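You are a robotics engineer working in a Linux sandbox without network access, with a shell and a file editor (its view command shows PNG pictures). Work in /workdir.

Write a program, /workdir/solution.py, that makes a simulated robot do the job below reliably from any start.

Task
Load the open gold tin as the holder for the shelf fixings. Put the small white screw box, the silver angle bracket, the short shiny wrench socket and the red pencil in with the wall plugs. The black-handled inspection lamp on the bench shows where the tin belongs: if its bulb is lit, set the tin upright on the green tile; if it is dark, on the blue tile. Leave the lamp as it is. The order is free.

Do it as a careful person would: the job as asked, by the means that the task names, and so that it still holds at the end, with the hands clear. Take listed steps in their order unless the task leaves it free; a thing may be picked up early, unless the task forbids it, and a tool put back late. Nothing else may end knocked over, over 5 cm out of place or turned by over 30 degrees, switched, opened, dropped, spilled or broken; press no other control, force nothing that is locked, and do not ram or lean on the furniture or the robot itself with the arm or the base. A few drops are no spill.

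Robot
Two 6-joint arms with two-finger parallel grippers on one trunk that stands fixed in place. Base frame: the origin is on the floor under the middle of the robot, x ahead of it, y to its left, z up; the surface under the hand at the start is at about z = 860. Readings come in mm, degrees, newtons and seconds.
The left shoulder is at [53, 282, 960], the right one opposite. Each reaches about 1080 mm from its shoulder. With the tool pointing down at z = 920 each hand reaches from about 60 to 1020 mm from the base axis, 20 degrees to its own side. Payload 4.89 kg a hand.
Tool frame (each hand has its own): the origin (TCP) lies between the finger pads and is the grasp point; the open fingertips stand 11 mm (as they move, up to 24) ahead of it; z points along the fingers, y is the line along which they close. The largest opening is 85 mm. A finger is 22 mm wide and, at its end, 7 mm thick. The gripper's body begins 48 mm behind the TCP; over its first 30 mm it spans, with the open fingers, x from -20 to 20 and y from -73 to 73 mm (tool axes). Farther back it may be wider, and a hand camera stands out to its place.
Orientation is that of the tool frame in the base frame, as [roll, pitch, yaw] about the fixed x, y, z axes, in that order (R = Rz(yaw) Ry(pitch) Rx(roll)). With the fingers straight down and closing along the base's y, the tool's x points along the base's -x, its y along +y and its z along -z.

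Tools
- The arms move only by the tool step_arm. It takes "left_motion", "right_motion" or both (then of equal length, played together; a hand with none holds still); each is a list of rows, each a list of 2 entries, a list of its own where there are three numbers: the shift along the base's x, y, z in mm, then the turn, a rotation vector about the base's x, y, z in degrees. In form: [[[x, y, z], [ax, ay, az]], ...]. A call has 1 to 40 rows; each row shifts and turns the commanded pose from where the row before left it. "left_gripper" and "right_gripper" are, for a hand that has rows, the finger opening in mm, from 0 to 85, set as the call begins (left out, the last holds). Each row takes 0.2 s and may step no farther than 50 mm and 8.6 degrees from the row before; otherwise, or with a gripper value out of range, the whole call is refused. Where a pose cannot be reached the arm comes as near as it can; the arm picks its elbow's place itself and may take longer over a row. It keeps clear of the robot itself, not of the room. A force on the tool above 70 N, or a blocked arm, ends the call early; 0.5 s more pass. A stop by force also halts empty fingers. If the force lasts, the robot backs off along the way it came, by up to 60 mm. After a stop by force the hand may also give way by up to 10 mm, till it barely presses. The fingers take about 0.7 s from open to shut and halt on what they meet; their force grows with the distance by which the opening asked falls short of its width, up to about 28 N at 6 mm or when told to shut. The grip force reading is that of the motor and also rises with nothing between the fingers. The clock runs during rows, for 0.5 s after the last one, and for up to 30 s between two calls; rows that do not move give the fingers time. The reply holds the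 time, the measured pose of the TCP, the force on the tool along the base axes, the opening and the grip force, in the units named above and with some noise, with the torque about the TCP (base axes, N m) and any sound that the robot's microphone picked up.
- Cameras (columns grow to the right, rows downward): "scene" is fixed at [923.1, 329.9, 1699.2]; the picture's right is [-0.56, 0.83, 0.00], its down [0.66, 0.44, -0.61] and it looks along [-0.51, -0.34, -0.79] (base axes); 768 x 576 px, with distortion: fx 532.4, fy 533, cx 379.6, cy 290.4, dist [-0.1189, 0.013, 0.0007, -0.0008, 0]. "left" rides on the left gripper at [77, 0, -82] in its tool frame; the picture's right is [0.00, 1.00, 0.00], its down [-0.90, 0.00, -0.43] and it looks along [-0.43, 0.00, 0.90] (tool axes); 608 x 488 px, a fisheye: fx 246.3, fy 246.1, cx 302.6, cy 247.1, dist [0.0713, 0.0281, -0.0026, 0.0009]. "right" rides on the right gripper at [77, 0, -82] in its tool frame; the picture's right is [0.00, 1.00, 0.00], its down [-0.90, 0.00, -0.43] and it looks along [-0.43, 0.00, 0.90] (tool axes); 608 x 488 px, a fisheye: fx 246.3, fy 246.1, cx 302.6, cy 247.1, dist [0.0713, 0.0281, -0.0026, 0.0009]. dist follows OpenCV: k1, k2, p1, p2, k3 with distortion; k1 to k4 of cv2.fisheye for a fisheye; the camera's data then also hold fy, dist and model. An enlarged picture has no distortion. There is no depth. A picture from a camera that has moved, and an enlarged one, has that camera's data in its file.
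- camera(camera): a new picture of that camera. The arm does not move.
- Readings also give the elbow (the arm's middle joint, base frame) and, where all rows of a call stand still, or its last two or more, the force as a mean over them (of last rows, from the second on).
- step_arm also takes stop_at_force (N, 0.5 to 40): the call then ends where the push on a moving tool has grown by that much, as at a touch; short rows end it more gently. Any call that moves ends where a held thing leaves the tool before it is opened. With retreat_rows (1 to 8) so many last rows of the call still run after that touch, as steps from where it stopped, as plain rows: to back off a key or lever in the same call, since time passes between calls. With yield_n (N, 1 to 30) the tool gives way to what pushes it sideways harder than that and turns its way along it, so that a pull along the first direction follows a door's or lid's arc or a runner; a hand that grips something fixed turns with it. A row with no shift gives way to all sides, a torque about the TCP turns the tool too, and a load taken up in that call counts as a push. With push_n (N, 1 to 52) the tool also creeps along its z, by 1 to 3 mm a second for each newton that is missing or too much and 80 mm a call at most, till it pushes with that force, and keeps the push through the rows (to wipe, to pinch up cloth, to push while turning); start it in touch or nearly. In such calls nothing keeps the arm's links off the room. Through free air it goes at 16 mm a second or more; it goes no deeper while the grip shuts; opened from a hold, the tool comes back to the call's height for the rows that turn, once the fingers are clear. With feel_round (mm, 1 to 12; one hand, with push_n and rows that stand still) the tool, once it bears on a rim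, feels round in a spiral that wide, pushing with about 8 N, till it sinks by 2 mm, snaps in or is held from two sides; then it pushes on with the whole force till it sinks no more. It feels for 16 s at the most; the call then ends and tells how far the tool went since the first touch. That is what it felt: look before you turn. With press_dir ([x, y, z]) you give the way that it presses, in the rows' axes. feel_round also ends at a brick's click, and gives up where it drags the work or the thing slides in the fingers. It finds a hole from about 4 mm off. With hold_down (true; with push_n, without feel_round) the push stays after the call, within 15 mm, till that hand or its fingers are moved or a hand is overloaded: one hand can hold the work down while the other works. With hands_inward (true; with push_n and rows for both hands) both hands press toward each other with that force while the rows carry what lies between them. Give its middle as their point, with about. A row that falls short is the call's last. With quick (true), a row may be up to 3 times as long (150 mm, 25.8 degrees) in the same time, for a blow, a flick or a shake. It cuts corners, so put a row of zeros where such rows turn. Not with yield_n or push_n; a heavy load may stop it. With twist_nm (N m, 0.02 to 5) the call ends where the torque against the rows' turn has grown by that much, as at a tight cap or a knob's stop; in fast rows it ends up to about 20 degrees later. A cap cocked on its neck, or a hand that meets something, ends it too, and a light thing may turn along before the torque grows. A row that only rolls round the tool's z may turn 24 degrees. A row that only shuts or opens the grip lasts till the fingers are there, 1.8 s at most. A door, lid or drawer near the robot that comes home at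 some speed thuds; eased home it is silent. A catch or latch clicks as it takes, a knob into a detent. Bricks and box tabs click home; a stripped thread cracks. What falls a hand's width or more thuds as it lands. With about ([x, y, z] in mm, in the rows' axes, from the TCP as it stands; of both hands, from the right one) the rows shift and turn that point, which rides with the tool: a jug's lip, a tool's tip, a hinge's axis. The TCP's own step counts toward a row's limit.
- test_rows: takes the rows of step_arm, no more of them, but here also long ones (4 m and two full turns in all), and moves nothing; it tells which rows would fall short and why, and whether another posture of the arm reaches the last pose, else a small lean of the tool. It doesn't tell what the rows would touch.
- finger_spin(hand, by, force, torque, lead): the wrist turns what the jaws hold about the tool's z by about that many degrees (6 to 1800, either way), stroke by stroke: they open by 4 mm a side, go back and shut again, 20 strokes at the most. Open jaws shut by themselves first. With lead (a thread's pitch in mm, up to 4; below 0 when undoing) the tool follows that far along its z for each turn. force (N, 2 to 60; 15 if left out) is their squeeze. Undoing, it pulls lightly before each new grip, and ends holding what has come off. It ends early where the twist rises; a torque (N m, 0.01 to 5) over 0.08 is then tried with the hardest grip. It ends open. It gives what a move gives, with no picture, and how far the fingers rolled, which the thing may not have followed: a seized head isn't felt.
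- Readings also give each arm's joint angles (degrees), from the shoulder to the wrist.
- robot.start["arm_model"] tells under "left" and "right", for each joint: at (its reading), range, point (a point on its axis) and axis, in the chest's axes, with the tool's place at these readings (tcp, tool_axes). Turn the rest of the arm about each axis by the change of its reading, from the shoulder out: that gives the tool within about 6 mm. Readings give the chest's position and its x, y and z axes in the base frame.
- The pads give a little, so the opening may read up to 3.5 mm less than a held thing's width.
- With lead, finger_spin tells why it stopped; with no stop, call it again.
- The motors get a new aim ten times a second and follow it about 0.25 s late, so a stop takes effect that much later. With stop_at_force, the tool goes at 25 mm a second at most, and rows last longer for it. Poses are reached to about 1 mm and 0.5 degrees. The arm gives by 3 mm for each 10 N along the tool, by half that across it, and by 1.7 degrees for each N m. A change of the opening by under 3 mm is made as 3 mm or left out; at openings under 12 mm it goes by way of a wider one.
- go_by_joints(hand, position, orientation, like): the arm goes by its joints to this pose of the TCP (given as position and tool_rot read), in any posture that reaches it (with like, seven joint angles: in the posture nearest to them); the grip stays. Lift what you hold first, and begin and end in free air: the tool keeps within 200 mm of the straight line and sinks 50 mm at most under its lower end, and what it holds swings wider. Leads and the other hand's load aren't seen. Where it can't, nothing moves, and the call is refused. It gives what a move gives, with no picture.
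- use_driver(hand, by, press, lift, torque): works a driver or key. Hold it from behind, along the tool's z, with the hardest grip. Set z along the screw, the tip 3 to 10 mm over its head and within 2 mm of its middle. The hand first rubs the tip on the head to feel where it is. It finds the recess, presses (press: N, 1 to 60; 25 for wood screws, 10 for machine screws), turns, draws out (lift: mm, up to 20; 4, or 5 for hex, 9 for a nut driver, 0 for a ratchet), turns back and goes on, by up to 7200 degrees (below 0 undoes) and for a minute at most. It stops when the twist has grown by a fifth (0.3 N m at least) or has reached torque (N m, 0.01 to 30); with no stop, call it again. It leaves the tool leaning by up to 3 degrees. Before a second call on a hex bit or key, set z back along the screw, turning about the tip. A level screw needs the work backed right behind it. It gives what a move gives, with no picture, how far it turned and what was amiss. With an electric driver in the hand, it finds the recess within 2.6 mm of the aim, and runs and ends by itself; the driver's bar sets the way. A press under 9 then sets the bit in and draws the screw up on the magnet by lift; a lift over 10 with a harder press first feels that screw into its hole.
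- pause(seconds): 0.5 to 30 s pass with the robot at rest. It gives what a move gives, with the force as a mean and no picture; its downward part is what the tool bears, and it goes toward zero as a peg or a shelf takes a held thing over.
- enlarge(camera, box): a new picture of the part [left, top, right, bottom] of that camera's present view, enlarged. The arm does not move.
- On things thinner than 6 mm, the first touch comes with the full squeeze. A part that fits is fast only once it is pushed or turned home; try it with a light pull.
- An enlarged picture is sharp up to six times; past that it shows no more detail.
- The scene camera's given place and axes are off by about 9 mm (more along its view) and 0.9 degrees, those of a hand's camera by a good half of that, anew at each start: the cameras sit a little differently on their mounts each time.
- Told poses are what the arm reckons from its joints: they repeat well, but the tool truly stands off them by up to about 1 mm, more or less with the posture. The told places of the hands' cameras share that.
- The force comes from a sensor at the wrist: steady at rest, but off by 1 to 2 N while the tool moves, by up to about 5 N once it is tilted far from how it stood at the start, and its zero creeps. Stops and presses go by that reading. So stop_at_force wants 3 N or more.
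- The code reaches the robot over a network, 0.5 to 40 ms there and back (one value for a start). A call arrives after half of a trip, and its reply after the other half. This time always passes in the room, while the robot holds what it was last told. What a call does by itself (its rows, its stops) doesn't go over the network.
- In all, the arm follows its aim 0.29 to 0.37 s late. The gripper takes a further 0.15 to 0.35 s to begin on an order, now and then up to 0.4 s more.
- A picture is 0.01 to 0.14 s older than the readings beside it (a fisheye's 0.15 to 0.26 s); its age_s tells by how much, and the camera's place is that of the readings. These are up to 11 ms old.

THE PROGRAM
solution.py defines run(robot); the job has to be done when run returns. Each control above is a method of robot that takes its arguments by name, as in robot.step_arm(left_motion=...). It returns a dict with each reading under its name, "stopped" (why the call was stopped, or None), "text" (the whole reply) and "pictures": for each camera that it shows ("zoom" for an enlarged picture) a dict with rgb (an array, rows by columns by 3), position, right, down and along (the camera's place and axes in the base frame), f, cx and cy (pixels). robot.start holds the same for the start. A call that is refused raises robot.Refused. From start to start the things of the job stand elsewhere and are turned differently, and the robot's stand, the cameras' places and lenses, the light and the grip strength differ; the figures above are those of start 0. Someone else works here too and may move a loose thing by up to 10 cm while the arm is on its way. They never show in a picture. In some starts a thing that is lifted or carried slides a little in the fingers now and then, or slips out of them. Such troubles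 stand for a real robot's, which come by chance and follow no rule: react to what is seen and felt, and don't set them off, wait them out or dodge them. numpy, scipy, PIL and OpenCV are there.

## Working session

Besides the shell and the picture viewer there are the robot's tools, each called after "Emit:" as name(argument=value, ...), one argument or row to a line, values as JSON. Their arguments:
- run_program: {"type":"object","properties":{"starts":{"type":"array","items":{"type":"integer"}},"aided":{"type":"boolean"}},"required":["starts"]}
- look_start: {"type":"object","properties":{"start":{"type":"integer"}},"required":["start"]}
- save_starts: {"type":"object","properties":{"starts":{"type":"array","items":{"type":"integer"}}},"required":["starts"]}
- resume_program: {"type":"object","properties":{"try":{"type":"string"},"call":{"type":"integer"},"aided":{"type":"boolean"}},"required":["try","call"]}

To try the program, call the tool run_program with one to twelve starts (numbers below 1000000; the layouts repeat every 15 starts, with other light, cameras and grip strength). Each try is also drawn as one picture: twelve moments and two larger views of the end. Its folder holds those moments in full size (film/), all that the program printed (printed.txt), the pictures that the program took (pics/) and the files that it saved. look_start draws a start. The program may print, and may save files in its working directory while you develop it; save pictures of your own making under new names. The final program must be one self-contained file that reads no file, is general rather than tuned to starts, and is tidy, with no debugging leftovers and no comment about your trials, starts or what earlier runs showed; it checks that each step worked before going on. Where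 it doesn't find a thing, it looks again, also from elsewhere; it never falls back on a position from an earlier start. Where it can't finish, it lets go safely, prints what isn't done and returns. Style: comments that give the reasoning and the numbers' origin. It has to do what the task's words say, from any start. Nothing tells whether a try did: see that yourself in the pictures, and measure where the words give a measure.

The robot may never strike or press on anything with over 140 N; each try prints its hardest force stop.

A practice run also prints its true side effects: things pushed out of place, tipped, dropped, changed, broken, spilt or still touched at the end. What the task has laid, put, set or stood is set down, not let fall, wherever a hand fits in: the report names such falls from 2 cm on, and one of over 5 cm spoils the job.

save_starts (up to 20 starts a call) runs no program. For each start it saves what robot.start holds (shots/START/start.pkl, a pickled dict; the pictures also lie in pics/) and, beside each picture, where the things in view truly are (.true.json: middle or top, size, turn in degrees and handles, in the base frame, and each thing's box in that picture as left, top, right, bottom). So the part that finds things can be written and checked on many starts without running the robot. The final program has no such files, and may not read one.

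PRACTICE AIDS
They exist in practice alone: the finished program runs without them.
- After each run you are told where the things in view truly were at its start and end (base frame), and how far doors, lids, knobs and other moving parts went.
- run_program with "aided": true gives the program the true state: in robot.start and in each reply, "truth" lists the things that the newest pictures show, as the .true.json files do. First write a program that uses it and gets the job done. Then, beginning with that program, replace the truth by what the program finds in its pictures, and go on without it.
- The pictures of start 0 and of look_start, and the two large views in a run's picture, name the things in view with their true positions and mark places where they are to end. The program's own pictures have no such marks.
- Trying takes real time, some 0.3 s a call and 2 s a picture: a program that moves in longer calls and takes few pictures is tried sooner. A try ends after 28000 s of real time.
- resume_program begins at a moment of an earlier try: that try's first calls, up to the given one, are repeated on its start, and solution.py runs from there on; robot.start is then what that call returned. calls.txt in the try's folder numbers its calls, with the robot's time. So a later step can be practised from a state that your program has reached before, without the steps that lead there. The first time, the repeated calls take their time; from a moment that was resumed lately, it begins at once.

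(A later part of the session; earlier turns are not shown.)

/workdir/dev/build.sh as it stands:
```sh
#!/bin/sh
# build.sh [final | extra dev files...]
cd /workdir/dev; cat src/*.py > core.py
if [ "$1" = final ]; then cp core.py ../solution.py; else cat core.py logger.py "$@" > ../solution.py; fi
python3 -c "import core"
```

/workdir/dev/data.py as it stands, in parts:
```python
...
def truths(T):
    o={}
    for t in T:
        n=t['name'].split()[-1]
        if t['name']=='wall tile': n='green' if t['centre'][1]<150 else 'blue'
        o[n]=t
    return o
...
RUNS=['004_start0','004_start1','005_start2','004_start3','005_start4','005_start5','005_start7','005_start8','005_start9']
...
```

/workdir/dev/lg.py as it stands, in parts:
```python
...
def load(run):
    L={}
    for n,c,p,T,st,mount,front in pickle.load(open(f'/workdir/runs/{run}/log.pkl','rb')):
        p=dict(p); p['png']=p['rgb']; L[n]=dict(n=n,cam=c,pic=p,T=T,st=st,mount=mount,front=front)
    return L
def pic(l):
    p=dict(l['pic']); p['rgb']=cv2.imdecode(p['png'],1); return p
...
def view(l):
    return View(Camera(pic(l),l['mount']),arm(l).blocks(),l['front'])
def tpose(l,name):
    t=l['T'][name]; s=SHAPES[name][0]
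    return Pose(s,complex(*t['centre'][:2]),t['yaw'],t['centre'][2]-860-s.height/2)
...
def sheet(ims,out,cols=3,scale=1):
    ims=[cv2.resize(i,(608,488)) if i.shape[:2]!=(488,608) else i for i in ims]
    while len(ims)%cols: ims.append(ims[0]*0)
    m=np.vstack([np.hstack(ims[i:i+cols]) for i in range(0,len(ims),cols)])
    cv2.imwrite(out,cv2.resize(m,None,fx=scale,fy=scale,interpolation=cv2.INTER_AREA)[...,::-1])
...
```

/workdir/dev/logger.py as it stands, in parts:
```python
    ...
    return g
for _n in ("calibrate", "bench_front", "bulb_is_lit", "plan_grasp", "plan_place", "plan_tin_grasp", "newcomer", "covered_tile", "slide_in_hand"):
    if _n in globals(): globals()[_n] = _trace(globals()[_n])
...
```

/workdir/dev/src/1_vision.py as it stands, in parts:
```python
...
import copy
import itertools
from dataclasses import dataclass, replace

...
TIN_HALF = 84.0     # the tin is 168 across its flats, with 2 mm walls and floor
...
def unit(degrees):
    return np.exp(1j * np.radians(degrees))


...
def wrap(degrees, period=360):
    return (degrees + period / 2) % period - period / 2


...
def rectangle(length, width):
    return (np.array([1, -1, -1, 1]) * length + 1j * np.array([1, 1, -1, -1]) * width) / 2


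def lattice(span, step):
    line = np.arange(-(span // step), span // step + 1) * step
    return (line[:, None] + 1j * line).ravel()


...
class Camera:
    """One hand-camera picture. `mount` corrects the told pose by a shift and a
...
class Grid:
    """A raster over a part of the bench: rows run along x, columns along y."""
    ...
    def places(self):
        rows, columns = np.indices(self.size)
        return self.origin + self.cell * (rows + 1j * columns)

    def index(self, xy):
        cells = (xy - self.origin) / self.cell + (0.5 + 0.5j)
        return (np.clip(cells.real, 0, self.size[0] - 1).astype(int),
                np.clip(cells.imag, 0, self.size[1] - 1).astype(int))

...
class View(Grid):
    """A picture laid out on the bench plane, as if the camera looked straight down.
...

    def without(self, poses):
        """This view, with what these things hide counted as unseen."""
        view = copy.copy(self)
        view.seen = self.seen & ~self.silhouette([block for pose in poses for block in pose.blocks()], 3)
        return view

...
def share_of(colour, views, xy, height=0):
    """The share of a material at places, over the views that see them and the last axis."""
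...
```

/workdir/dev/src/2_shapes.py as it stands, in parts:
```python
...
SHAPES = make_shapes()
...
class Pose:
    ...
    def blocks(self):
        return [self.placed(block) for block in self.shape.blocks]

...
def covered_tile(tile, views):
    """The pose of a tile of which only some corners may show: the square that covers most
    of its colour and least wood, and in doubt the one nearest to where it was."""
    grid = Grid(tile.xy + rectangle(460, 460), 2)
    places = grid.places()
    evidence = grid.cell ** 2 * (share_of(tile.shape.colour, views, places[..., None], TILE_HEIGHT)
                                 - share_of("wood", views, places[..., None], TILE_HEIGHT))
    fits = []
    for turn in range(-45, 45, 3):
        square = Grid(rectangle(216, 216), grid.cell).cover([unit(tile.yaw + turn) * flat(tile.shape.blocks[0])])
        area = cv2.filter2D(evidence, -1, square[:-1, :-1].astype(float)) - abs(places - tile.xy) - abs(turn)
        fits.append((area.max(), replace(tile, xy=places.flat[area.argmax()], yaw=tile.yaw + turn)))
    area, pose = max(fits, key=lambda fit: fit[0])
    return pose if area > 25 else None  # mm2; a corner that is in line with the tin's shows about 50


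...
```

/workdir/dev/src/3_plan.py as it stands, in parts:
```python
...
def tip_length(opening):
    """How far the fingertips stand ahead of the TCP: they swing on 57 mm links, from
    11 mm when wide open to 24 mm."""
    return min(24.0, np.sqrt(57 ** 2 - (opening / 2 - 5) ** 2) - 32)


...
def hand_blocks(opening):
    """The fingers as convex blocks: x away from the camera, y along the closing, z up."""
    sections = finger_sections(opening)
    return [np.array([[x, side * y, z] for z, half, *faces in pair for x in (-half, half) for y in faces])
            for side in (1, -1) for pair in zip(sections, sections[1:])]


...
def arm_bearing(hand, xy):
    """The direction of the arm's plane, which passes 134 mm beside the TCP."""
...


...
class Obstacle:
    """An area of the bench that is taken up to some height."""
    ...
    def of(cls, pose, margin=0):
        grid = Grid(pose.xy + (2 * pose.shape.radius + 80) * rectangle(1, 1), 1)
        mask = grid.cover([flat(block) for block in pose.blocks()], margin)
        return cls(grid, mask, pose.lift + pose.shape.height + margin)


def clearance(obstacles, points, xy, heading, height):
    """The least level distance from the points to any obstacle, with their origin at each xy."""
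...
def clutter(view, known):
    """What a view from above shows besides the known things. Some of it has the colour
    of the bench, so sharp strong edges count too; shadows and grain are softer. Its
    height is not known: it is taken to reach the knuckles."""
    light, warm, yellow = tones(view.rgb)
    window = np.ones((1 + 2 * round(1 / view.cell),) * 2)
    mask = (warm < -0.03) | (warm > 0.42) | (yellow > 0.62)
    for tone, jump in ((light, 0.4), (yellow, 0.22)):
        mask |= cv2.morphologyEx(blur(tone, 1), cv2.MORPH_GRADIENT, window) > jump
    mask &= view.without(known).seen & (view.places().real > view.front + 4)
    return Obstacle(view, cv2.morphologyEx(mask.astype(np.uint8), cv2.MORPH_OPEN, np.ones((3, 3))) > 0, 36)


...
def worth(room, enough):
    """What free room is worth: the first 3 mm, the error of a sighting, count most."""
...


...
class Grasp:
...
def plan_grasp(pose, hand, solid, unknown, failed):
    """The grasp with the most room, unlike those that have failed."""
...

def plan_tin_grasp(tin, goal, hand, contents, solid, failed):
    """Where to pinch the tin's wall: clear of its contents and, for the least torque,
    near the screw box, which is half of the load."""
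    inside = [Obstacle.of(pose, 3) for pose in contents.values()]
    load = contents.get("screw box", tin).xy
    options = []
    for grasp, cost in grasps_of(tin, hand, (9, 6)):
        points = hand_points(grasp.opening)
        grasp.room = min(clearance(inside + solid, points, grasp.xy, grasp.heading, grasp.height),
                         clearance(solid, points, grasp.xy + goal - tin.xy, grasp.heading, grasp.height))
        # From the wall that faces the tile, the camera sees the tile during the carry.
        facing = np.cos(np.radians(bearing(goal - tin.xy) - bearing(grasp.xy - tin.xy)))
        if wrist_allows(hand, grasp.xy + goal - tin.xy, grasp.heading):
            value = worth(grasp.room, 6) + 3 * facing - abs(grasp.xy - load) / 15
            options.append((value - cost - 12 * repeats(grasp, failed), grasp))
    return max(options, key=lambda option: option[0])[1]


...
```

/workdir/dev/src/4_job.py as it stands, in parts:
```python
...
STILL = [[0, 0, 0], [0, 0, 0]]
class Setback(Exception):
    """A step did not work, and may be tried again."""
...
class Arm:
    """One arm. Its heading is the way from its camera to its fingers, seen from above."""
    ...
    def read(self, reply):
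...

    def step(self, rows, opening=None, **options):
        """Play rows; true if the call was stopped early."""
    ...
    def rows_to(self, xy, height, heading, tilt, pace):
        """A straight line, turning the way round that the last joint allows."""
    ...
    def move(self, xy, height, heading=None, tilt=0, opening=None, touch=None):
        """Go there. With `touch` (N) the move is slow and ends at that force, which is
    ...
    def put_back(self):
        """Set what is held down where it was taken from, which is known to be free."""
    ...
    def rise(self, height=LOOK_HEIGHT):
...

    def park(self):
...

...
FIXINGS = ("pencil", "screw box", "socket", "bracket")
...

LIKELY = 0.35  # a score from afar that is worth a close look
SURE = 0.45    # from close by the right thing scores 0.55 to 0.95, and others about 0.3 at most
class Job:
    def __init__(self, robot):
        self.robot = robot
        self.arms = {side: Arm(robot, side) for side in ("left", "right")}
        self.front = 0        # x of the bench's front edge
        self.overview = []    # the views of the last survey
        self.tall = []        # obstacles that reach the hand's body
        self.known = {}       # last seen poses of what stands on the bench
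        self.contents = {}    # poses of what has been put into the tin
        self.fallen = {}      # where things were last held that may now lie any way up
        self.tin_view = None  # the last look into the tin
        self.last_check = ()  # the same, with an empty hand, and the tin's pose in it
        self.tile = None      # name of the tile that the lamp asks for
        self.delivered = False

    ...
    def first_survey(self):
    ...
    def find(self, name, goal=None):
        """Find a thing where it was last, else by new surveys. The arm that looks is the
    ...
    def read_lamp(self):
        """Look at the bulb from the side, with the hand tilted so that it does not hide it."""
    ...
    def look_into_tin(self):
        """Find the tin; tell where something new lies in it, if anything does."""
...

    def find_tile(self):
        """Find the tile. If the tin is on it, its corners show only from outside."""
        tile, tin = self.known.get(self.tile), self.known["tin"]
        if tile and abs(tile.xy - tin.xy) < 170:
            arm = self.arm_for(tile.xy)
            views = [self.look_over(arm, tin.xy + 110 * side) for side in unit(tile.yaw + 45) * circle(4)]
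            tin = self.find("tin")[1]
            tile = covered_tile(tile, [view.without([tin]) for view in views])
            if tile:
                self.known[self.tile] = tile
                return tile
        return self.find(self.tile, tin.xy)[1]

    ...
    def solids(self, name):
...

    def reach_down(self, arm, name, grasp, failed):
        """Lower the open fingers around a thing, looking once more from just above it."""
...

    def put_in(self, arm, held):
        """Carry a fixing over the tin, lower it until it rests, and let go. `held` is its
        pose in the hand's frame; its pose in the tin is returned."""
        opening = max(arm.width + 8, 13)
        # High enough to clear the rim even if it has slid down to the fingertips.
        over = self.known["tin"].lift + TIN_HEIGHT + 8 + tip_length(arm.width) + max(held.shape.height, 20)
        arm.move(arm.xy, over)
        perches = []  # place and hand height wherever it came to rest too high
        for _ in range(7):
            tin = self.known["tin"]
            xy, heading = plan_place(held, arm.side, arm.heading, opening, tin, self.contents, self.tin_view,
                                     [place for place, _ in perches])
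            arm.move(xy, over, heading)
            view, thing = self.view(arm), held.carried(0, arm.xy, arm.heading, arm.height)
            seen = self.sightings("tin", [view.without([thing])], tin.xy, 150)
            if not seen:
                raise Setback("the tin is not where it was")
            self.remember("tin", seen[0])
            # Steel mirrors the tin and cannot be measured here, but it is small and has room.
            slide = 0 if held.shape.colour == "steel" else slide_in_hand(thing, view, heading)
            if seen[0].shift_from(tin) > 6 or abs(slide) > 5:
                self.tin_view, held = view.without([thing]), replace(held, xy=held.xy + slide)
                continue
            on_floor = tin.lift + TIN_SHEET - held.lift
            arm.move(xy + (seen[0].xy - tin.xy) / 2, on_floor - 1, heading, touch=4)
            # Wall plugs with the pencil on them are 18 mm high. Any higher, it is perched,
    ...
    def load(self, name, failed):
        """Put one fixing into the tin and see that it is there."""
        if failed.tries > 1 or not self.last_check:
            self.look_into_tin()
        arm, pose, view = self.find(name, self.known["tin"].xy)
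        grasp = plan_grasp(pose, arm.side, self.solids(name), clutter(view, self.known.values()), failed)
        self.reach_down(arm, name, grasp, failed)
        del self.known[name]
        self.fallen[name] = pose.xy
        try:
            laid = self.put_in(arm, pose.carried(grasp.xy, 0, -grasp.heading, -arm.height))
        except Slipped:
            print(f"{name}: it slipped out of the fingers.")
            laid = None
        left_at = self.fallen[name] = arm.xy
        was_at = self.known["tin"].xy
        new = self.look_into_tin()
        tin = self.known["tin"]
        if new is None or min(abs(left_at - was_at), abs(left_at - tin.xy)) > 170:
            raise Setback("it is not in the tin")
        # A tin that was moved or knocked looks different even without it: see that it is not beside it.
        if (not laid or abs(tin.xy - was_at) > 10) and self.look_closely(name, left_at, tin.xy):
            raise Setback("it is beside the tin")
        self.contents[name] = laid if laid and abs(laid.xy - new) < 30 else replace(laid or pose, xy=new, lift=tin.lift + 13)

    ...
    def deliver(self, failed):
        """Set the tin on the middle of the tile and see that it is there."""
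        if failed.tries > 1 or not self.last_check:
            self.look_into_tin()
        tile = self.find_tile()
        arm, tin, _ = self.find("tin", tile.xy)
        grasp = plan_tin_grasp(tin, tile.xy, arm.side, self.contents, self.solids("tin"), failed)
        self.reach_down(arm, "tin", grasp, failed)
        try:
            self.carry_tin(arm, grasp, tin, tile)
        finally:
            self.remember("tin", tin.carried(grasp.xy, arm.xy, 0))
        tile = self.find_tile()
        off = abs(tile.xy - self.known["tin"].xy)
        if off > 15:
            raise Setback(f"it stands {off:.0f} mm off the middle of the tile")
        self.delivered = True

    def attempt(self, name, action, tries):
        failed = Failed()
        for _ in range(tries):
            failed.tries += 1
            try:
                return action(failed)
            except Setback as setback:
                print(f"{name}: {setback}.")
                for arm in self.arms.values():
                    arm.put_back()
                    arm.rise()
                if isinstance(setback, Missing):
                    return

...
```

```bash
cd /workdir/runs; grep -h -E "newcomer|slide_in|covered" 007_*/out.txt | sed 's/(<[^>]*>)//' | tr '\n' ';' | sed 's/  / /g'; echo; echo; grep -E "plan_grasp.<pencil|TOUCH|^pencil" 007_start7/out.txt | head -20| cut -c1-150; echo; grep -A8 "plan_grasp.<pencil" 007_start4/out.txt | cut -c1-150;  echo; grep -A45 plan_tin 007_start3/out.txt | cut -c1-150 | grep -v ' pic' | head -30
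```

```text
 slide_in_hand -> 0.0 0s; newcomer(.) -> 345,58 0s; newcomer(.) -> None 0s; slide_in_hand -> 1.0 0s; newcomer(.) -> 426,77 0s; newcomer(.) -> 348,-0 0s; newcomer(.) -> 412,-29 0s; covered_tile -> <green tile 461,-322 y8 l0 s0.93 E2.3/-0/t0> 0s; covered_tile -> None 0s; slide_in_hand -> 0 0s; newcomer(.) -> 483,90 0s; slide_in_hand -> 0.0 0s; newcomer(.) -> 419,62 0s; newcomer(.) -> 522,91 0s; newcomer(.) -> 531,54 0s; covered_tile -> <green tile 430,-202 y2 l0 s0.80 E3.5/-1/t0> 0s; covered_tile -> <green tile 428,-200 y2 l0 s0.80 E0.9/-1/t0> 0s; newcomer(.) -> None 0s; newcomer(.) -> None 0s; newcomer(.) -> None 0s; newcomer(.) -> None 0s; newcomer(.) -> None 0s; slide_in_hand -> 0.0 0s; newcomer(.) -> 276,109 0s; newcomer(.) -> 335,50 0s; newcomer(.) -> 320,161 0s; covered_tile -> <green tile 457,-169 y-1 l0 s0.89 E4.1/-0/t0> 0s; covered_tile -> <green tile 453,-173 y-1 l0 s0.89 E1.6/-0/t0> 0s; slide_in_hand -> 0.0 0s; newcomer(.) -> 374,35 0s; slide_in_hand -> 0.0 0s; newcomer(.) -> 427,83 0s; newcomer(.) -> 443,-26 0s; newcomer(.) -> 393,-13 0s; covered_tile -> <green tile 396,-292 y68 l0 s0.94 E1.8/0/t0> 0s; covered_tile -> <green tile 394,-294 y68 l0 s0.94 E2.3/0/t0> 0s;

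  plan_grasp(<pencil 755,171 y102 l0 s0.98 E0.8/0/t0>) -> G(747,210 h-78 z26 o32 room40) 0s
    #32 72s l 746.8,209.8 z30.7 h-78 F[0.4, 0.1, 0.0] w32.4 g0 TOUCH  
pencil: the fingers did not close on it.
  plan_grasp(<pencil 755,171 y103 l0 s0.98 E1.0/1/t0>) -> G(747,210 h103 z26 o32 room40) 0s
    #48 106s l 747.0,209.8 z31.2 h102 F[-1.3, 0.2, 1.5] w32.0 g0 TOUCH  
pencil: the fingers did not close on it.
  plan_grasp(<pencil 755,171 y102 l0 s0.98 E0.6/0/t0>) -> G(750,195 h-78 z26 o32 room40) 0s
    #64 138s l 750.1,194.5 z54.0 h-78 F[0.2, 0.2, 0.1] w32.0 g0 TOUCH  
pencil: the fingers met something on the way down.
  plan_grasp(<pencil 755,171 y103 l0 s0.98 E0.7/1/t0>) -> G(750,195 h103 z26 o32 room40) 0s
    #77 168s l 749.5,194.4 z32.8 h103 F[-1.4, 0.1, 0.3] w32.0 g0 TOUCH  
pencil: the fingers did not close on it.
  plan_grasp(<pencil 755,171 y102 l0 s0.99 E1.0/0/t0>) -> G(745,218 h-78 z26 o32 room40) 0s
    #93 202s l 745.7,218.6 z30.8 h-78 F[-0.9, 0.0, 1.5] w32.0 g0 TOUCH  
pencil: the fingers did not close on it.
  plan_grasp(<pencil 756,171 y102 l0 s0.99 E1.0/0/t0>) -> G(747,210 h102 z26 o32 room40) 0s
    #109 235s l 747.3,210.0 z31.4 h102 F[-1.2, 0.3, 1.4] w32.0 g0 TOUCH  
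pencil: the fingers did not close on it.
    #126 267s l 285.1,109.2 z54.6 h-13 F[0.6, 0.3, -1.2] w59.9 g28 TOUCH  screw [0, 0, -18] y-12 t0
    #145 307s l 334.3,55.3 z43.5 h93 F[0.7, 0.5, 1.5] w23.9 g27 TOUCH  socket[0, 0, -22] y116 t0

  plan_grasp(<pencil 806,268 y76 l0 s0.98 E1.1/-0/t0>) -> G(794,221 h76 z26 o24 room40) 0s
    #28 61s l 793.3,221.4 z150.4 h76 F[-0.1, -0.1, -0.4] w50.4 g0   
    #29 63s l 793.4,221.4 z115.0 h76 F[-0.2, -0.3, 0.0] w50.4 g0   
    #30 pic left
  refine in reach_down <pencil 805,268 y75 l0 s0.94 E0.8/-1/t0> shift 0.6
    #31 65s l 793.4,221.4 z115.0 h76 F[-0.2, -0.2, -0.1] w24.5 g0   
    #32 70s l 794.1,221.5 z26.6 h76 F[-1.3, -0.2, 0.8] w23.9 g0   
    #33 71s l 794.3,221.5 z25.5 h76 F[-0.1, -0.4, 0.1] w14.0 g27   
    #34 73s l 794.6,221.4 z130.6 h76 F[0.0, -0.2, -0.9] w14.0 g27   pencil[11, 46, -23] y76 t2

  plan_tin_grasp(<tin 394,31 y15 l0 s0.79 E0.3/1/t0>) -> G(474,52 h105 z72 o15 room4) 0s
    #111 212s r 474.5,52.0 z149.6 h104 F[-0.2, -0.4, 0.2] w50.0 g0   
    #112 214s r 473.6,52.1 z118.3 h105 F[-0.1, -0.4, 0.3] w50.0 g0   
  refine in reach_down <tin 394,31 y14 l0 s0.83 E0.1/0/t0> shift 0.6
    #114 216s r 473.6,52.0 z118.3 h105 F[0.0, -0.5, 0.3] w14.8 g0   
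    #115 219s r 474.1,51.8 z71.8 h105 F[0.1, -0.3, 0.4] w14.8 g0   
    #116 220s r 473.9,51.7 z71.8 h105 F[-0.4, -0.4, 0.5] w4.8 g43   
    #117 221s r 475.0,52.5 z117.8 h105 F[-0.1, -0.4, -5.1] w4.8 g42   tin[-78, -20, -34] y-166 t1
    #118 224s r 509.6,-132.5 z116.1 h105 F[-0.1, -0.4, -5.3] w4.8 g43   tin[-79, -20, -33] y-166 t1
  covered_tile(<green tile 461,-320 y8 l0 s0.93 E0.3/-0/t0>) -> <green tile 461,-322 y8 l0 s0.93 E2.3/-0/t0> 0s
    #120 226s r 541.1,-299.3 z117.0 h105 F[0.1, 0.1, -5.4] w4.8 g43   tin[-79, -21, -34] y-166 t1
    #121 229s r 541.5,-299.0 z78.9 h105 F[-0.1, -0.2, -4.1] w4.8 g42 TOUCH  tin[-78, -21, -33] y-166 t0
    #122 230s r 541.5,-299.0 z79.0 h105 F[0.0, -0.5, 0.6] w14.8 g0   
    #123 232s r 541.2,-299.1 z185.2 h105 F[0.0, -0.2, -0.2] w14.8 g0   
    #124 236s r 605.6,-232.1 z184.4 h-0 F[-0.4, -0.7, 0.7] w85.1 g0   
    #126 237s r 451.0,-253.3 z185.2 h-0 F[0.2, -0.6, 0.3] w85.1 g0   
    #128 239s r 471.5,-406.9 z184.6 h-0 F[0.0, -0.1, 0.6] w85.1 g0   
    #130 241s r 625.3,-386.2 z184.9 h-0 F[0.3, -0.7, 0.7] w85.1 g0   
    #132 243s r 538.0,-320.6 z184.7 h0 F[0.3, -0.7, 0.4] w85.1 g0   
  sightings(tin) -> [<tin 463,-320 y15 l7 s0.75 E0.4/1/t0>] 0s
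  covered_tile(<green tile 461,-320 y8 l0 s0.93 E0.3/-0/t0>) -> None 0s
    #134 245s r 537.6,-319.3 z185.8 h-0 F[0.3, -0.8, 0.4] w85.1 g0   
  sightings(green tile) -> [] 0s
    #136 247s r 400.2,-480.5 z289.5 h-0 F[0.6, -0.3, 0.3] w85.1 g0   
    #137 250s l 689.7,180.4 z270.4 h0 F[-0.5, -0.2, -0.3] w85.1 g0   
    #139 253s l 419.8,200.4 z270.1 h0 F[-0.2, -0.2, -0.2] w85.1 g0   
    #141 256s l 500.6,200.4 z219.6 h80 F[-0.7, -0.2, -0.3] w85.1 g0   
    #143 262s l 500.6,51.3 z219.6 h-80 F[-0.3, 0.1, -0.3] w85.1 g0   
    #145 265s l 399.9,479.4 z289.9 h0 F[0.1, -0.9, -0.3] w85.1 g0   
    #146 268s r 570.5,-229.6 z300.2 h-0 F[-0.3, -0.5, 0.2] w85.1 g0   
```

```bash
cd /workdir/dev; python3 - <<'E'
from lg import *
L=load('007_start7'); M=load('007_start3')
ims=[pic(L[n])['rgb'] for n in (26,27,30)]
v=view(L[27]); c=clutter(v,[tpose(L[27],'pencil')]); im=v.rgb.copy(); im[c.distance<=0]=(255,0,255); ims.append(im)
ims+=[pic(M[n])['rgb'] for n in (125,127)]
sheet(ims,'m0.png',3,0.8)
import json
for f in glob.glob('/workdir/shots/7/pics/*scene*.true.json'):
    for t in json.load(open(f)):
        if 'board' in t['name']: print(t['name'],t['centre'],t['size'],t['yaw'])
E
```

```text
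Traceback (most recent call last):
  File "<stdin>", line 10, in <module>
TypeError: string indices must be integers, not 'str'
```

View /workdir/dev/m0.png

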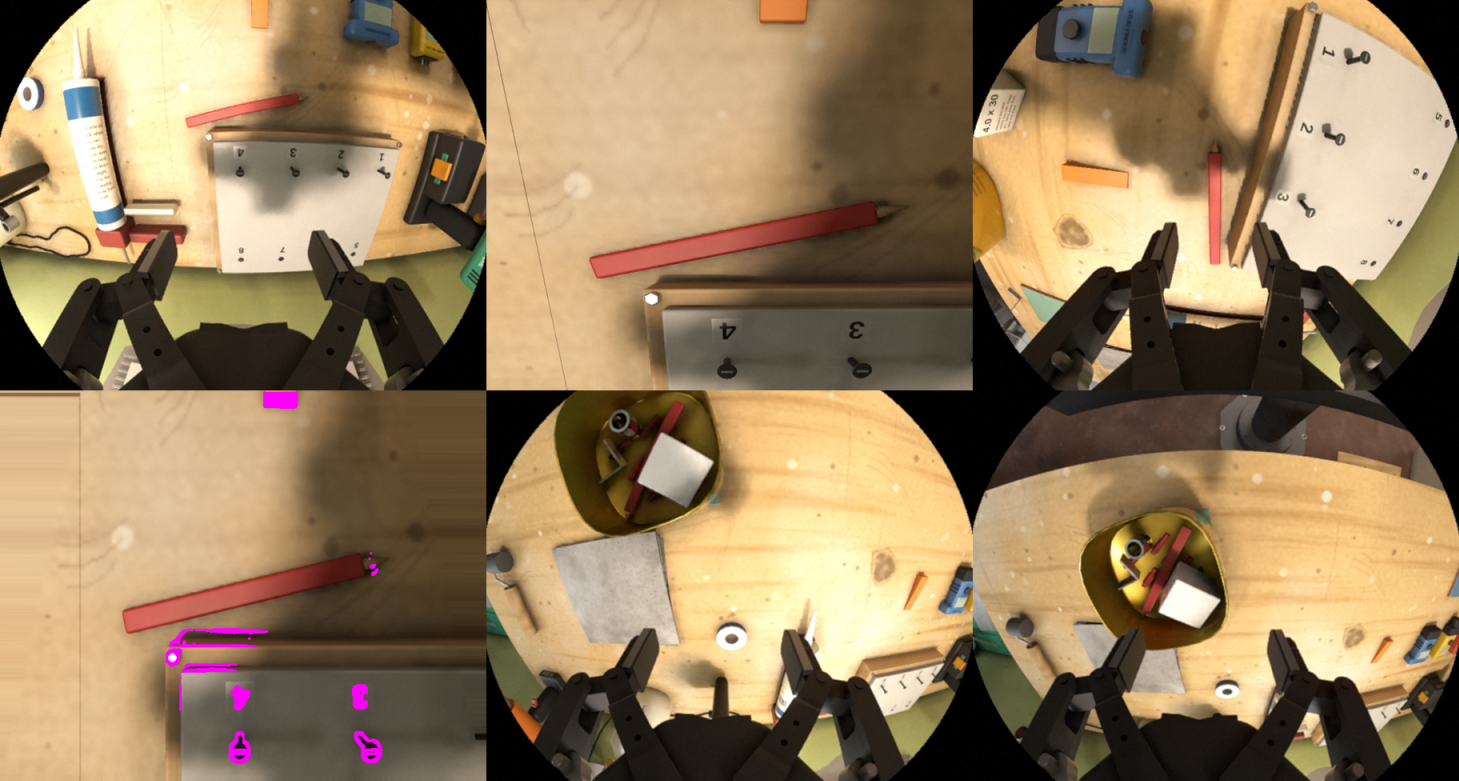

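```bash
cd /workdir/dev; python3 - <<'E'
p='src/3_plan.py'; s=open(p).read()
s=s.replace('''    window = np.ones((1 + 2 * round(1 / view.cell),) * 2)
    mask = (warm < -0.03) | (warm > 0.42) | (yellow > 0.62)
    for tone, jump in ((light, 0.4), (yellow, 0.22)):
''','''    window = np.ones((1 + 2 * round(1.5 / view.cell),) * 2)
    mask = (warm < -0.03) | (warm > 0.42) | (yellow > 0.62)
    for tone, jump in ((light, 0.27), (yellow, 0.2)):
''')
s=s.replace('''def plan_tin_grasp(''','''def plan_draw(pose, views, solid):
    """A shift of 45 mm, more across a long thing than along it, toward bare bench."""
    shifts = 45 * unit(pose.yaw + np.array([60, 90, 120, -60, -90, -120]))
    bare = share_of("wood", views, (pose.xy + shifts)[:, None] + unit(pose.yaw) * lattice(70, 5))
    room = clearance(solid, pose.shape.points, pose.xy + shifts, pose.yaw, pose.lift)
    return shifts[np.argmax(100 * bare + worth(room, 40))]


def plan_tin_grasp(''')
open(p,'w').write(s)
p='src/1_vision.py'; s=open(p).read()
s=s.replace('def without(self, poses):','def without(self, poses, margin=3):').replace('for block in pose.blocks()], 3)','for block in pose.blocks()], margin)')
open(p,'w').write(s)
p='src/2_shapes.py'; s=open(p).read()
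s=s.replace('''    return pose if area > 25 else None  # mm2; a corner that is in line with the tin's shows about 50
''','''    return pose if area > 0 else None
''')
open(p,'w').write(s)
p='src/4_job.py'; s=open(p).read()
s=s.replace("[view.without([tin]) for view in views]","[view.without([tin], 0) for view in views]")
s=s.replace('''    def put_in(self''','''    def draw_out(self, arm, name):
        """Draw the pencil away from what leaves the knuckles no room. Both fingertips press
        on its back, so that the hand is at its narrowest and the pencil cannot swivel."""
        pose = self.known[name]
        shift = plan_draw(pose, self.overview, self.solids(name))
        heading = min(pose.yaw + 90, pose.yaw - 90, key=lambda angle: abs(wrap(angle - arm_bearing(arm.side, pose.xy))))
        start = pose.xy + 7 * shift / abs(shift)  # a finger is 8 mm wider than the pencil
        arm.move(start, 150, heading, opening=50)
        on_top = pose.lift + pose.shape.height + tip_length(50)
        if arm.move(start, on_top - 5, touch=4) and arm.height < on_top + 4:
            arm.step(arm.rows_to(arm.xy + shift, arm.height, arm.heading, 0, 5), push_n=4)

    def put_in(self''')
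s=s.replace('''        grasp = plan_grasp(pose, arm.side,''','''        if name == "pencil" and failed:
            self.draw_out(arm, name)
            arm, pose, view = self.find(name, self.known["tin"].xy)
        grasp = plan_grasp(pose, arm.side,''')
open(p,'w').write(s)
p='logger.py'; s=open(p).read()
s=s.replace('"newcomer",','"newcomer", "plan_draw",'); open(p,'w').write(s)
E
cat > force_draw.py <<'E'

_load = Job.load
def _load2(self, name, failed):
    if name == "pencil" and not failed: failed.append(Grasp(0, 0, 0, 0, 0, 0))
    return _load(self, name, failed)
Job.load = _load2
E
./build.sh force_draw.py
cat > t13.py <<'E'
from lg import *
from data import load as oload, RUNS, truths
import core
def mk(l,mount,front):
    tag,c,p,T,st=l
    R=Rotation.from_euler('xyz',st[c+'_tool_rot'],degrees=True).as_matrix()@np.diag([-1,1,-1])
    return View(Camera(p,mount),[b@R.T+st[c+'_position']-[0,0,860] for b in hand_blocks(st[c+'_width'])],front)
ims=[]
def add(v,p):
    c=clutter(v,[p]); im=v.rgb.copy(); im[c.distance<=0]=(255,0,255); ims.append(im)
for run in RUNS:
    O,M=oload(run)
    for k in ('pencil','bracket'):
        l=[l for l in O if l[0]=='zoom_'+k][0]; t=truths(l[3])[k]
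        add(mk(l,M[l[1]],150),Pose(SHAPES[k][0],complex(*t['centre'][:2]),t['yaw']))
for r in ('007_start7','007_start4'):
    L=load(r); add(view(L[27]),tpose(L[27],'pencil'))
sheet(ims,'m0.png',5,0.45)
M=load('007_start3'); tin=tpose(M[133],'tin'); tile=tpose(M[133],'green tile')
V=[view(M[n]).without([tin],0) for n in (125,127,129,131)]
P=Grid(tile.xy+rectangle(300,300),1).places()[...,None]
print(share_of('green',V,P,7).sum(), covered_tile(tile,V), tile.xy)
E
python3 t13.py
```

```text
388.2598039215686 Pose(shape=<core.Shape object at 0x7ffb54fd4850>, xy=np.complex128(463-320j), yaw=8.0, lift=np.float64(-0.5), score=0.0) (461-320j)
```

View /workdir/dev/m0.png

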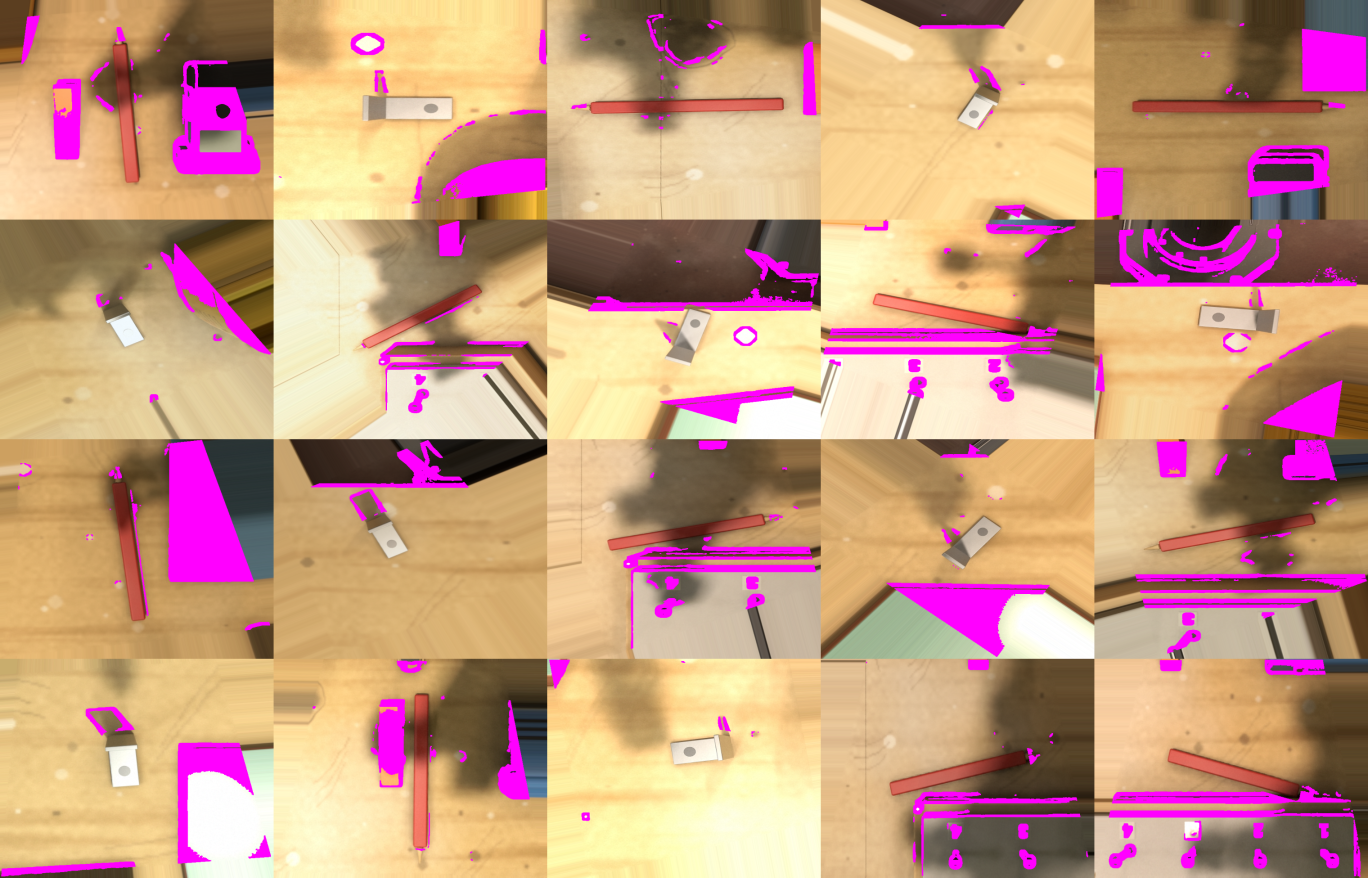

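Emit:
run_program(
  starts=[7],
  aided=true,
)

```text
start 7: the program ran to its end; ended at 384 s after 197 calls; force stops 0; side effects: none; picture: runs/008_start7/film.png
truly, at the start (base frame, mm): screw box middle [467.0, 273.0, 886.0], turned -31.0 degrees; toffee tin middle [330.0, 105.0, 899.0], turned -103.0 degrees; angle bracket middle [330.0, -158.0, 880.0], turned 140.0 degrees; 20 mm wrench socket middle [332.0, 295.0, 878.0], turned 81.0 degrees; carpenter's pencil middle [755.0, 172.0, 863.0], turned 102.0 degrees; wall tile middle [454.0, -172.0, 863.0], turned 179.0 degrees; stud finder button middle [592.0, 340.0, 891.0], slid to -0.0 (shut 0.0, open 3.0); wall plug middle [362.0, 81.0, 868.0], turned -165.0 degrees; damp meter button middle [592.0, 440.0, 891.0], slid to -0.0 (shut 0.0, open 3.0); stud finder middle [600.0, 340.0, 874.0], turned -90.0 degrees; wall tile middle [390.0, 430.0, 863.0], turned 180.0 degrees; wall plug middle [357.0, 102.0, 868.0], turned -165.0 degrees; wall plug middle [314.0, 68.0, 868.0], turned -165.0 degrees; damp meter middle [596.0, 440.0, 874.0], turned -90.0 degrees; wall plug middle [308.0, 89.0, 868.0], turned -165.0 degrees; wall plug middle [351.0, 124.0, 868.0], turned -165.0 degrees
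truly, at the end (base frame, mm): screw box middle [412.0, -195.0, 904.0], turned 26.0 degrees; toffee tin middle [456.0, -174.0, 906.0], turned -104.0 degrees; angle bracket middle [483.0, -167.0, 880.0], turned 2.0 degrees; 20 mm wrench socket middle [493.0, -164.0, 883.0], turned -89.0 degrees; carpenter's pencil middle [454.0, -180.0, 878.0], turned 114.0 degrees; wall tile middle [454.0, -172.0, 863.0], turned 179.0 degrees; wall tile middle [390.0, 430.0, 863.0], turned 180.0 degrees; damp meter button middle [592.0, 440.0, 891.0], slid to -0.0 (shut 0.0, open 3.0); laser measure button middle [592.0, 540.0, 891.0], slid to -0.0 (shut 0.0, open 3.0); battery release catch middle [620.0, 680.0, 996.0], turned to -0.0 degrees (shut 0.0, open 12.0); roller wheel middle [535.0, -630.0, 881.0], turned to 0.0 degrees (shut 0.0, open 360.0); damp meter middle [596.0, 440.0, 874.0], turned -90.0 degrees; laser measure middle [600.0, 540.0, 874.0], turned -90.0 degrees; stud finder button middle [592.0, 340.0, 891.0], slid to -0.0 (shut 0.0, open 3.0); battery pack middle [620.0, 720.0, 994.0], turned -90.0 degrees; small vinyl tile middle [616.0, -370.0, 867.0], turned -176.0 degrees
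truly, parts that move: stud finder button slides from 0 (shut) to 3 (open) mm: -0 at the start, -0 to -0 on the way, -0 at the end; damp meter button slides from 0 (shut) to 3 (open) mm: -0 at the start, -0 to -0 on the way, -0 at the end; roller wheel turns from 0 (shut) to 360 (open) degrees: 0 at the start, 0 to 0 on the way, 0 at the end; board screw 4 slides from 0 (shut) to 20 (open) mm: 0 at the start, 0 to 0 on the way, 0 at the end; board screw 3 slides from 0 (shut) to 20 (open) mm: 0 at the start, 0 to 0 on the way, 0 at the end; board screw 2 slides from 0 (shut) to 20 (open) mm: 0 at the start, 0 to 0 on the way, 0 at the end; board screw 1 slides from 0 (shut) to 20 (open) mm: 0 at the start, 0 to 0 on the way, 0 at the end; board screw 8 slides from 0 (shut) to 20 (open) mm: 20 at the start, 20 to 20 on the way, 20 at the end
The lamp is lit: the tin belongs on the green tile.
screw box: it slipped out of the fingers.
screw box: it is not in the tin.
socket: it slipped out of the fingers.
socket: it is not in the tin.
tin: it slipped out of the fingers.
tin: it slipped out of the fingers.
```

```bash
cd /workdir/runs; grep -A12 "plan_draw" 008_start7/out.txt | grep -v ' pic'| cut -c1-170; echo; grep -B3 -A7 "LEFT" 008_start7/out.txt | grep -v ' pic'| cut -c1-170; grep -E "sightings.socket|plan_grasp" 008_start7/out.txt | cut -c1-170; grep -A8 "plan_place.<\(sock\|brack\)" 008_start7/out.txt | grep -E "sock|brack" | cut -c1-170
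```

```text
  plan_draw(<pencil 755,171 y103 l0 s0.98 E0.7/1/t0>) -> -43,13 0s
    #28 61s l 748.6,173.6 z150.6 h13 F[0.8, 0.1, 0.5] w50.4 g0   
    #29 67s l 749.3,173.1 z28.3 h12 F[0.3, 0.1, 1.4] w50.4 g0 TOUCH  
    #30 70s l 705.5,186.1 z26.3 h12 F[0.6, 0.0, 0.3] w50.4 g0   pencil[734, 177, 863] y102 t0
    #31 72s l 705.8,186.5 z186.0 h12 F[0.4, 0.3, -0.5] w50.4 g0   
    #32 73s l 833.0,171.2 z185.1 h0 F[0.3, 0.2, -0.1] w85.1 g0   
  sightings(pencil) -> [<pencil 734,177 y102 l0 s0.96 E0.3/0/t0>] 0s
  sightings(pencil) -> [<pencil 734,177 y102 l0 s0.98 E0.4/0/t0> <pencil 733,184 y102 l0 s0.87 E7.4/-0/t0>] 0s
  plan_grasp(<pencil 734,177 y102 l0 s0.98 E0.4/0/t0>) -> G(733,185 h-78 z26 o24 room40) 0s
    #35 77s l 732.8,185.1 z149.7 h-78 F[0.5, 0.2, 0.4] w50.4 g0   
    #36 80s l 732.6,185.5 z115.4 h-78 F[0.2, -0.1, 0.2] w50.4 g0   

    #57 122s l 467.1,272.5 z115.8 h-32 F[0.2, 0.1, 0.7] w77.9 g0   
    #58 125s l 467.5,272.5 z42.4 h-31 F[0.4, 0.2, 0.4] w77.9 g0   
    #59 128s l 467.5,272.6 z42.4 h-31 F[0.4, 0.4, 0.0] w59.9 g28   
    #60 129s l 466.9,272.8 z142.4 h-31 F[0.2, 0.1, 0.1] w8.8 g1 LEFT  
screw box: it slipped out of the fingers.
    #61 130s l 467.2,272.7 z185.2 h-31 F[0.3, 0.3, -0.2] w0.0 g23   
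    #62 132s l 399.6,480.3 z289.7 h0 F[0.3, 0.1, 0.1] w0.0 g22   
    #63 136s r 406.6,105.1 z184.2 h0 F[-0.6, 0.1, 0.2] w85.1 g0   
  sightings(tin) -> [<tin 330,105 y77 l0 s0.84 E0.5/-0/t0> <tin 305,112 y72 l0 s0.32 E26.4/-5/t0>] 0s
  newcomer(.) -> None 0s
--
    #93 190s l 332.3,295.1 z115.2 h-17 F[0.1, 0.2, 0.3] w44.5 g0   
    #94 194s l 331.9,294.9 z39.7 h-17 F[0.0, 0.0, 0.1] w44.5 g0   
    #95 196s l 331.9,294.9 z39.7 h-17 F[-0.2, 0.3, 0.4] w25.6 g28   
    #96 197s l 332.0,295.0 z144.9 h-17 F[-0.1, 0.4, 0.2] w0.0 g20 LEFT  socket[7, 31, -133] y168 t90
socket: it slipped out of the fingers.
    #97 198s l 331.7,294.9 z184.5 h-17 F[0.0, 0.6, -0.1] w0.0 g21   
    #98 200s l 400.5,480.5 z290.3 h-0 F[0.1, -0.3, -0.1] w0.0 g20   
    #99 204s r 406.7,105.3 z184.7 h-0 F[-0.3, 0.1, 0.0] w85.1 g0   
  sightings(tin) -> [<tin 330,105 y77 l0 s0.81 E0.2/-0/t0> <tin 306,111 y78 l0 s0.32 E25.3/1/t0>] 0s
  newcomer(.) -> None 0s
--
    #148 308s r 411.1,85.6 z117.2 h77 F[-0.1, -0.3, -0.5] w21.2 g0   
    #149 311s r 410.0,86.2 z72.4 h77 F[-0.4, -0.4, 0.7] w21.2 g0   
    #150 312s r 409.9,86.2 z72.5 h77 F[-1.1, -0.5, 0.0] w2.9 g24   
    #151 313s r 411.5,86.2 z117.1 h77 F[-0.3, -0.2, -0.8] w0.0 g22 LEFT  
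tin: it slipped out of the fingers.
    #152 314s r 411.5,86.2 z184.2 h77 F[0.1, -0.3, -0.3] w0.0 g21   
    #153 318s r 406.6,104.8 z186.2 h-0 F[-0.4, -0.1, -0.3] w85.1 g0   
  sightings(tin) -> [<tin 333,106 y77 l0 s0.82 E0.2/0/t0>] 0s
  newcomer(.) -> None 0s
    #155 321s r 532.6,-172.8 z184.5 h0 F[-0.8, 0.1, 0.4] w85.1 g0   
--
    #163 334s r 414.0,86.5 z72.1 h77 F[0.0, -0.3, 0.0] w21.2 g0   
    #164 335s r 413.9,86.4 z72.1 h77 F[-0.1, -0.3, -0.3] w2.9 g24   
    #165 337s r 414.8,87.8 z117.2 h77 F[-0.7, 0.0, -6.1] w3.2 g24   tin[-79, 19, -35] y-103 t1
    #166 338s r 467.0,-35.1 z117.3 h77 F[-0.3, -0.6, 0.1] w0.0 g21 LEFT  tin[-84, 52, -78] y-104 t0
tin: it slipped out of the fingers.
    #167 339s r 467.1,-35.5 z184.7 h77 F[-0.9, -0.2, -0.4] w0.0 g21   
    #168 343s r 462.2,-16.5 z184.9 h0 F[0.5, -1.1, -0.5] w84.8 g0   
  sightings(tin) -> [<tin 383,17 y76 l0 s0.79 E0.5/0/t0>] 0s
  newcomer(.) -> 360,1 0s
    #170 345s r 532.3,-173.1 z184.9 h0 F[0.2, -0.4, -0.3] w84.8 g0   
  sightings(socket) -> [<socket 331,294 y0 l0 s0.66 E1.4/0/t0>] 0s
  plan_grasp(<pencil 734,177 y102 l0 s0.98 E0.4/0/t0>) -> G(733,185 h-78 z26 o24 room40) 0s
  plan_grasp(<screw box 467,273 y149 l0 s0.96 E0.2/-0/t0>) -> G(467,273 h-31 z43 o78 room40) 0s
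  plan_grasp(<screw box 467,272 y149 l0 s0.96 E0.4/0/t0>) -> G(467,272 h-31 z43 o78 room40) 0s
  sightings(socket) -> [<socket 334,294 y12 l0 s0.83 E1.7/0/t0>] 0s
  sightings(socket) -> [<socket 332,295 y-2 l0 s0.79 E0.0/-0/t0>] 0s
  plan_grasp(<socket 332,295 y-2 l0 s0.79 E0.0/-0/t0>) -> G(332,295 h-17 z40 o44 room40) 0s
  sightings(socket) -> [<socket(0, 90) 336,325 y81 l0 s0.46 E2.6/-87/t90> <socket(0, 90) 333,335 y172 l0 s0.37 E10.4/4/t90> <socket 335,330 y-10 l0 s0.36 E5.3/0/t90>] 0s
  sightings(socket) -> [<socket(0, 90) 337,327 y78 l0 s0.59 E2.5/-90/t90> <socket(0, 90) 328,328 y79 l0 s0.48 E11.0/-89/t90> <socket(0, 90) 334,332 y165 l0 s0.43 E8.0/-3/
  plan_grasp(<socket(0, 90) 337,327 y78 l0 s0.59 E2.5/-90/t90>) -> G(337,327 h78 z27 o36 room14) 0s
  plan_grasp(<bracket 330,-158 y140 l0 s0.94 E0.6/-0/t0>) -> G(344,-170 h-130 z40 o20 room40) 0s
  plan_place(<socket(0, 90) 0,0 y0 l-28 s0.59 E468.2/11/t90>) -> [374,110 361.7] 0s
    #114 231s l 374.7,110.4 z135.7 h2 F[0.4, 0.4, -0.5] w23.9 g28   socket[-1, 0, -16] y91 t90
    #116 236s l 375.6,109.8 z38.4 h2 F[0.6, 0.3, 1.8] w23.9 g28 TOUCH  socket[-1, 0, -15] y92 t90
    #117 237s l 375.6,109.9 z38.4 h2 F[0.3, 0.4, 0.6] w32.0 g1   socket[378, 113, 881] y-167 t104
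    #118 239s l 374.7,109.9 z185.2 h2 F[0.2, 0.3, -0.1] w32.0 g0   socket[377, 118, 876] y-88 t90
  plan_place(<bracket -0,-19 y-90 l-39 s0.94 E358.2/130/t0>) -> [352,137 467.1] 0s
    #133 278s l 350.6,137.6 z150.3 h107 F[0.4, 0.3, -0.2] w2.9 g23   bracke[17, 5, -19] y17 t0
    #135 284s l 351.1,136.0 z54.5 h107 F[0.2, 0.2, 2.3] w2.9 g23 TOUCH  bracke[18, 6, -24] y17 t0
    #136 285s l 351.1,136.1 z54.6 h107 F[0.0, 0.0, 0.3] w12.8 g0   bracke[370, 139, 890] y16 t11
    #137 287s l 349.9,136.5 z185.0 h107 F[0.2, 0.1, 0.0] w12.8 g0   bracke[374, 116, 878] y10 t75
```

```bash
cd /workdir/dev; python3 - <<'E'
p='src/3_plan.py'; s=open(p).read()
s=s.replace('''    return Obstacle(view, cv2.morphologyEx(mask.astype(np.uint8), cv2.MORPH_OPEN, np.ones((3, 3))) > 0, 36)
''','''    mask = cv2.morphologyEx(mask.astype(np.uint8), cv2.MORPH_OPEN, np.ones((3, 3)))
    _, labels, stats, _ = cv2.connectedComponentsWithStats(mask)
    large = stats[:, cv2.CC_STAT_AREA] * view.cell ** 2 > 130  # mm2: more than a knot or a paint spot
    return Obstacle(view, (mask > 0) & large[labels], 36)
''')
open(p,'w').write(s)
p='src/4_job.py'; s=open(p).read()
s=s.replace('''        start = pose.xy + 7 * shift / abs(shift)''','''        start = pose.xy + 6 * shift / abs(shift)''')
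s=s.replace("arm.step(arm.rows_to(arm.xy + shift, arm.height, arm.heading, 0, 5), push_n=4)","arm.step([STILL] * 4 + arm.rows_to(arm.xy + shift, arm.height, arm.heading, 0, 5), push_n=7)")
s=s.replace('''            if not seen:
                raise Setback("the tin is not where it was")''','''            if not seen:
                self.tin_view = None
                raise Setback("the tin is not where it was")''')
s=s.replace("        if failed.tries > 1 or not self.last_check:\n","        if not self.tin_view:\n")
s=s.replace('''        except Slipped:
            print(f"{name}: it slipped out of the fingers.")
            laid = None
        left_at = self.fallen[name] = arm.xy
        was_at = self.known["tin"].xy
        new = self.look_into_tin()
        tin = self.known["tin"]
        if new is None or min(abs(left_at - was_at), abs(left_at - tin.xy)) > 170:
            raise Setback("it is not in the tin")
''','''        except Slipped as slip:
            print(f"{name}: {slip}.")
            laid = None
        left_at = self.fallen[name] = arm.xy
        was_at = self.known["tin"].xy
        # The hand goes on for up to 80 mm after a slip.
        new = self.look_into_tin() if abs(left_at - was_at) < TIN_HALF + 90 else None
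        if new is None:
            raise Setback("it is not in the tin")
        tin = self.known["tin"]
''')
s=s.replace('''        self.reach_down(arm, "tin", grasp, failed)
''','''        self.tin_view = None
        self.reach_down(arm, "tin", grasp, failed)
''')
s=s[:s.index('    def attempt(self')]+'''    # ---- the whole job

    def let_go(self):
        for arm in self.arms.values():
            arm.put_back()
            arm.rise()

    def attempt(self, name, step):
        """Try a step until it works. Each try starts with a fresh look, and knows which
        grasps have failed."""
        failed = []
        for _ in range(TRIES):
            try:
                return step(failed)
            except (Setback, self.robot.Refused) as setback:
                print(f"{name}: {setback}.")
                self.let_go()
                if isinstance(setback, Missing):
                    return

    def left_to_do(self):
        left = [f"the {name} is not in the tin" for name in FIXINGS if name not in self.contents]
        return left + ([] if self.delivered else [f"the tin is not on the {self.tile or 'right tile'}"])

    def do(self):
        self.first_survey()
        # What lay too close to the tin to be gripped is free once the tin has gone.
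        for _ in range(2):
            for name in FIXINGS:
                if name not in self.contents:
                    self.attempt(name, functools.partial(self.load, name))
            if not self.tile:
                self.attempt("lamp", lambda failed: self.read_lamp())
            if self.tile and not self.delivered:
                self.attempt("tin", self.deliver)


def run(robot):
    job = Job(robot)
    try:
        job.do()
    except (Setback, robot.Refused) as setback:
        print(f"Stopped: {setback}.")
    finally:
        job.let_go()
        for arm in job.arms.values():
            with contextlib.suppress(Setback):
                arm.park()
        left = job.left_to_do()
        print("Not done: " + "; ".join(left) + "." if left else f"Done: the loaded tin stands on the {job.tile}.")
'''
s=s.replace('''LIKELY = 0.35 ''','''TRIES = 10     # for each step
LIKELY = 0.35 ''')
open(p,'w').write(s)
p='src/1_vision.py'; s=open(p).read()
s=s.replace('import itertools\n','import functools\nimport itertools\n'); open(p,'w').write(s)
E
cat > drop.py <<'E'

# induce one drop of each fixing on its way to the tin, with a tilted hand
import random as _rnd
_move = Arm.move; _dropped = {}
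_FRACTION = (0.0, 0.45); _TIMES = 1
def _move2(self, xy, height, heading=None, tilt=0, opening=None, touch=None):
    f = _sys._getframe(1)
    if self.holding and f.f_code.co_name == "put_in" and not touch and abs(xy - self.xy) > 60:
        name = f.f_back.f_locals["name"]
        if _dropped.get(name, 0) < _TIMES:
            _dropped[name] = _dropped.get(name, 0) + 1
            _move(self, self.xy + (xy - self.xy) * _rnd.uniform(*_FRACTION), height, None, tilt=-_rnd.uniform(5, 35) if name != "pencil" else 0)
            h, self.holding = self.holding, None
            self.step([STILL], opening=85); self.holding = h; self.step([STILL], opening=0)
    return _move(self, xy, height, heading, tilt, opening, touch)
Arm.move = _move2
E
./build.sh drop.py
```

```text
(no output)
```

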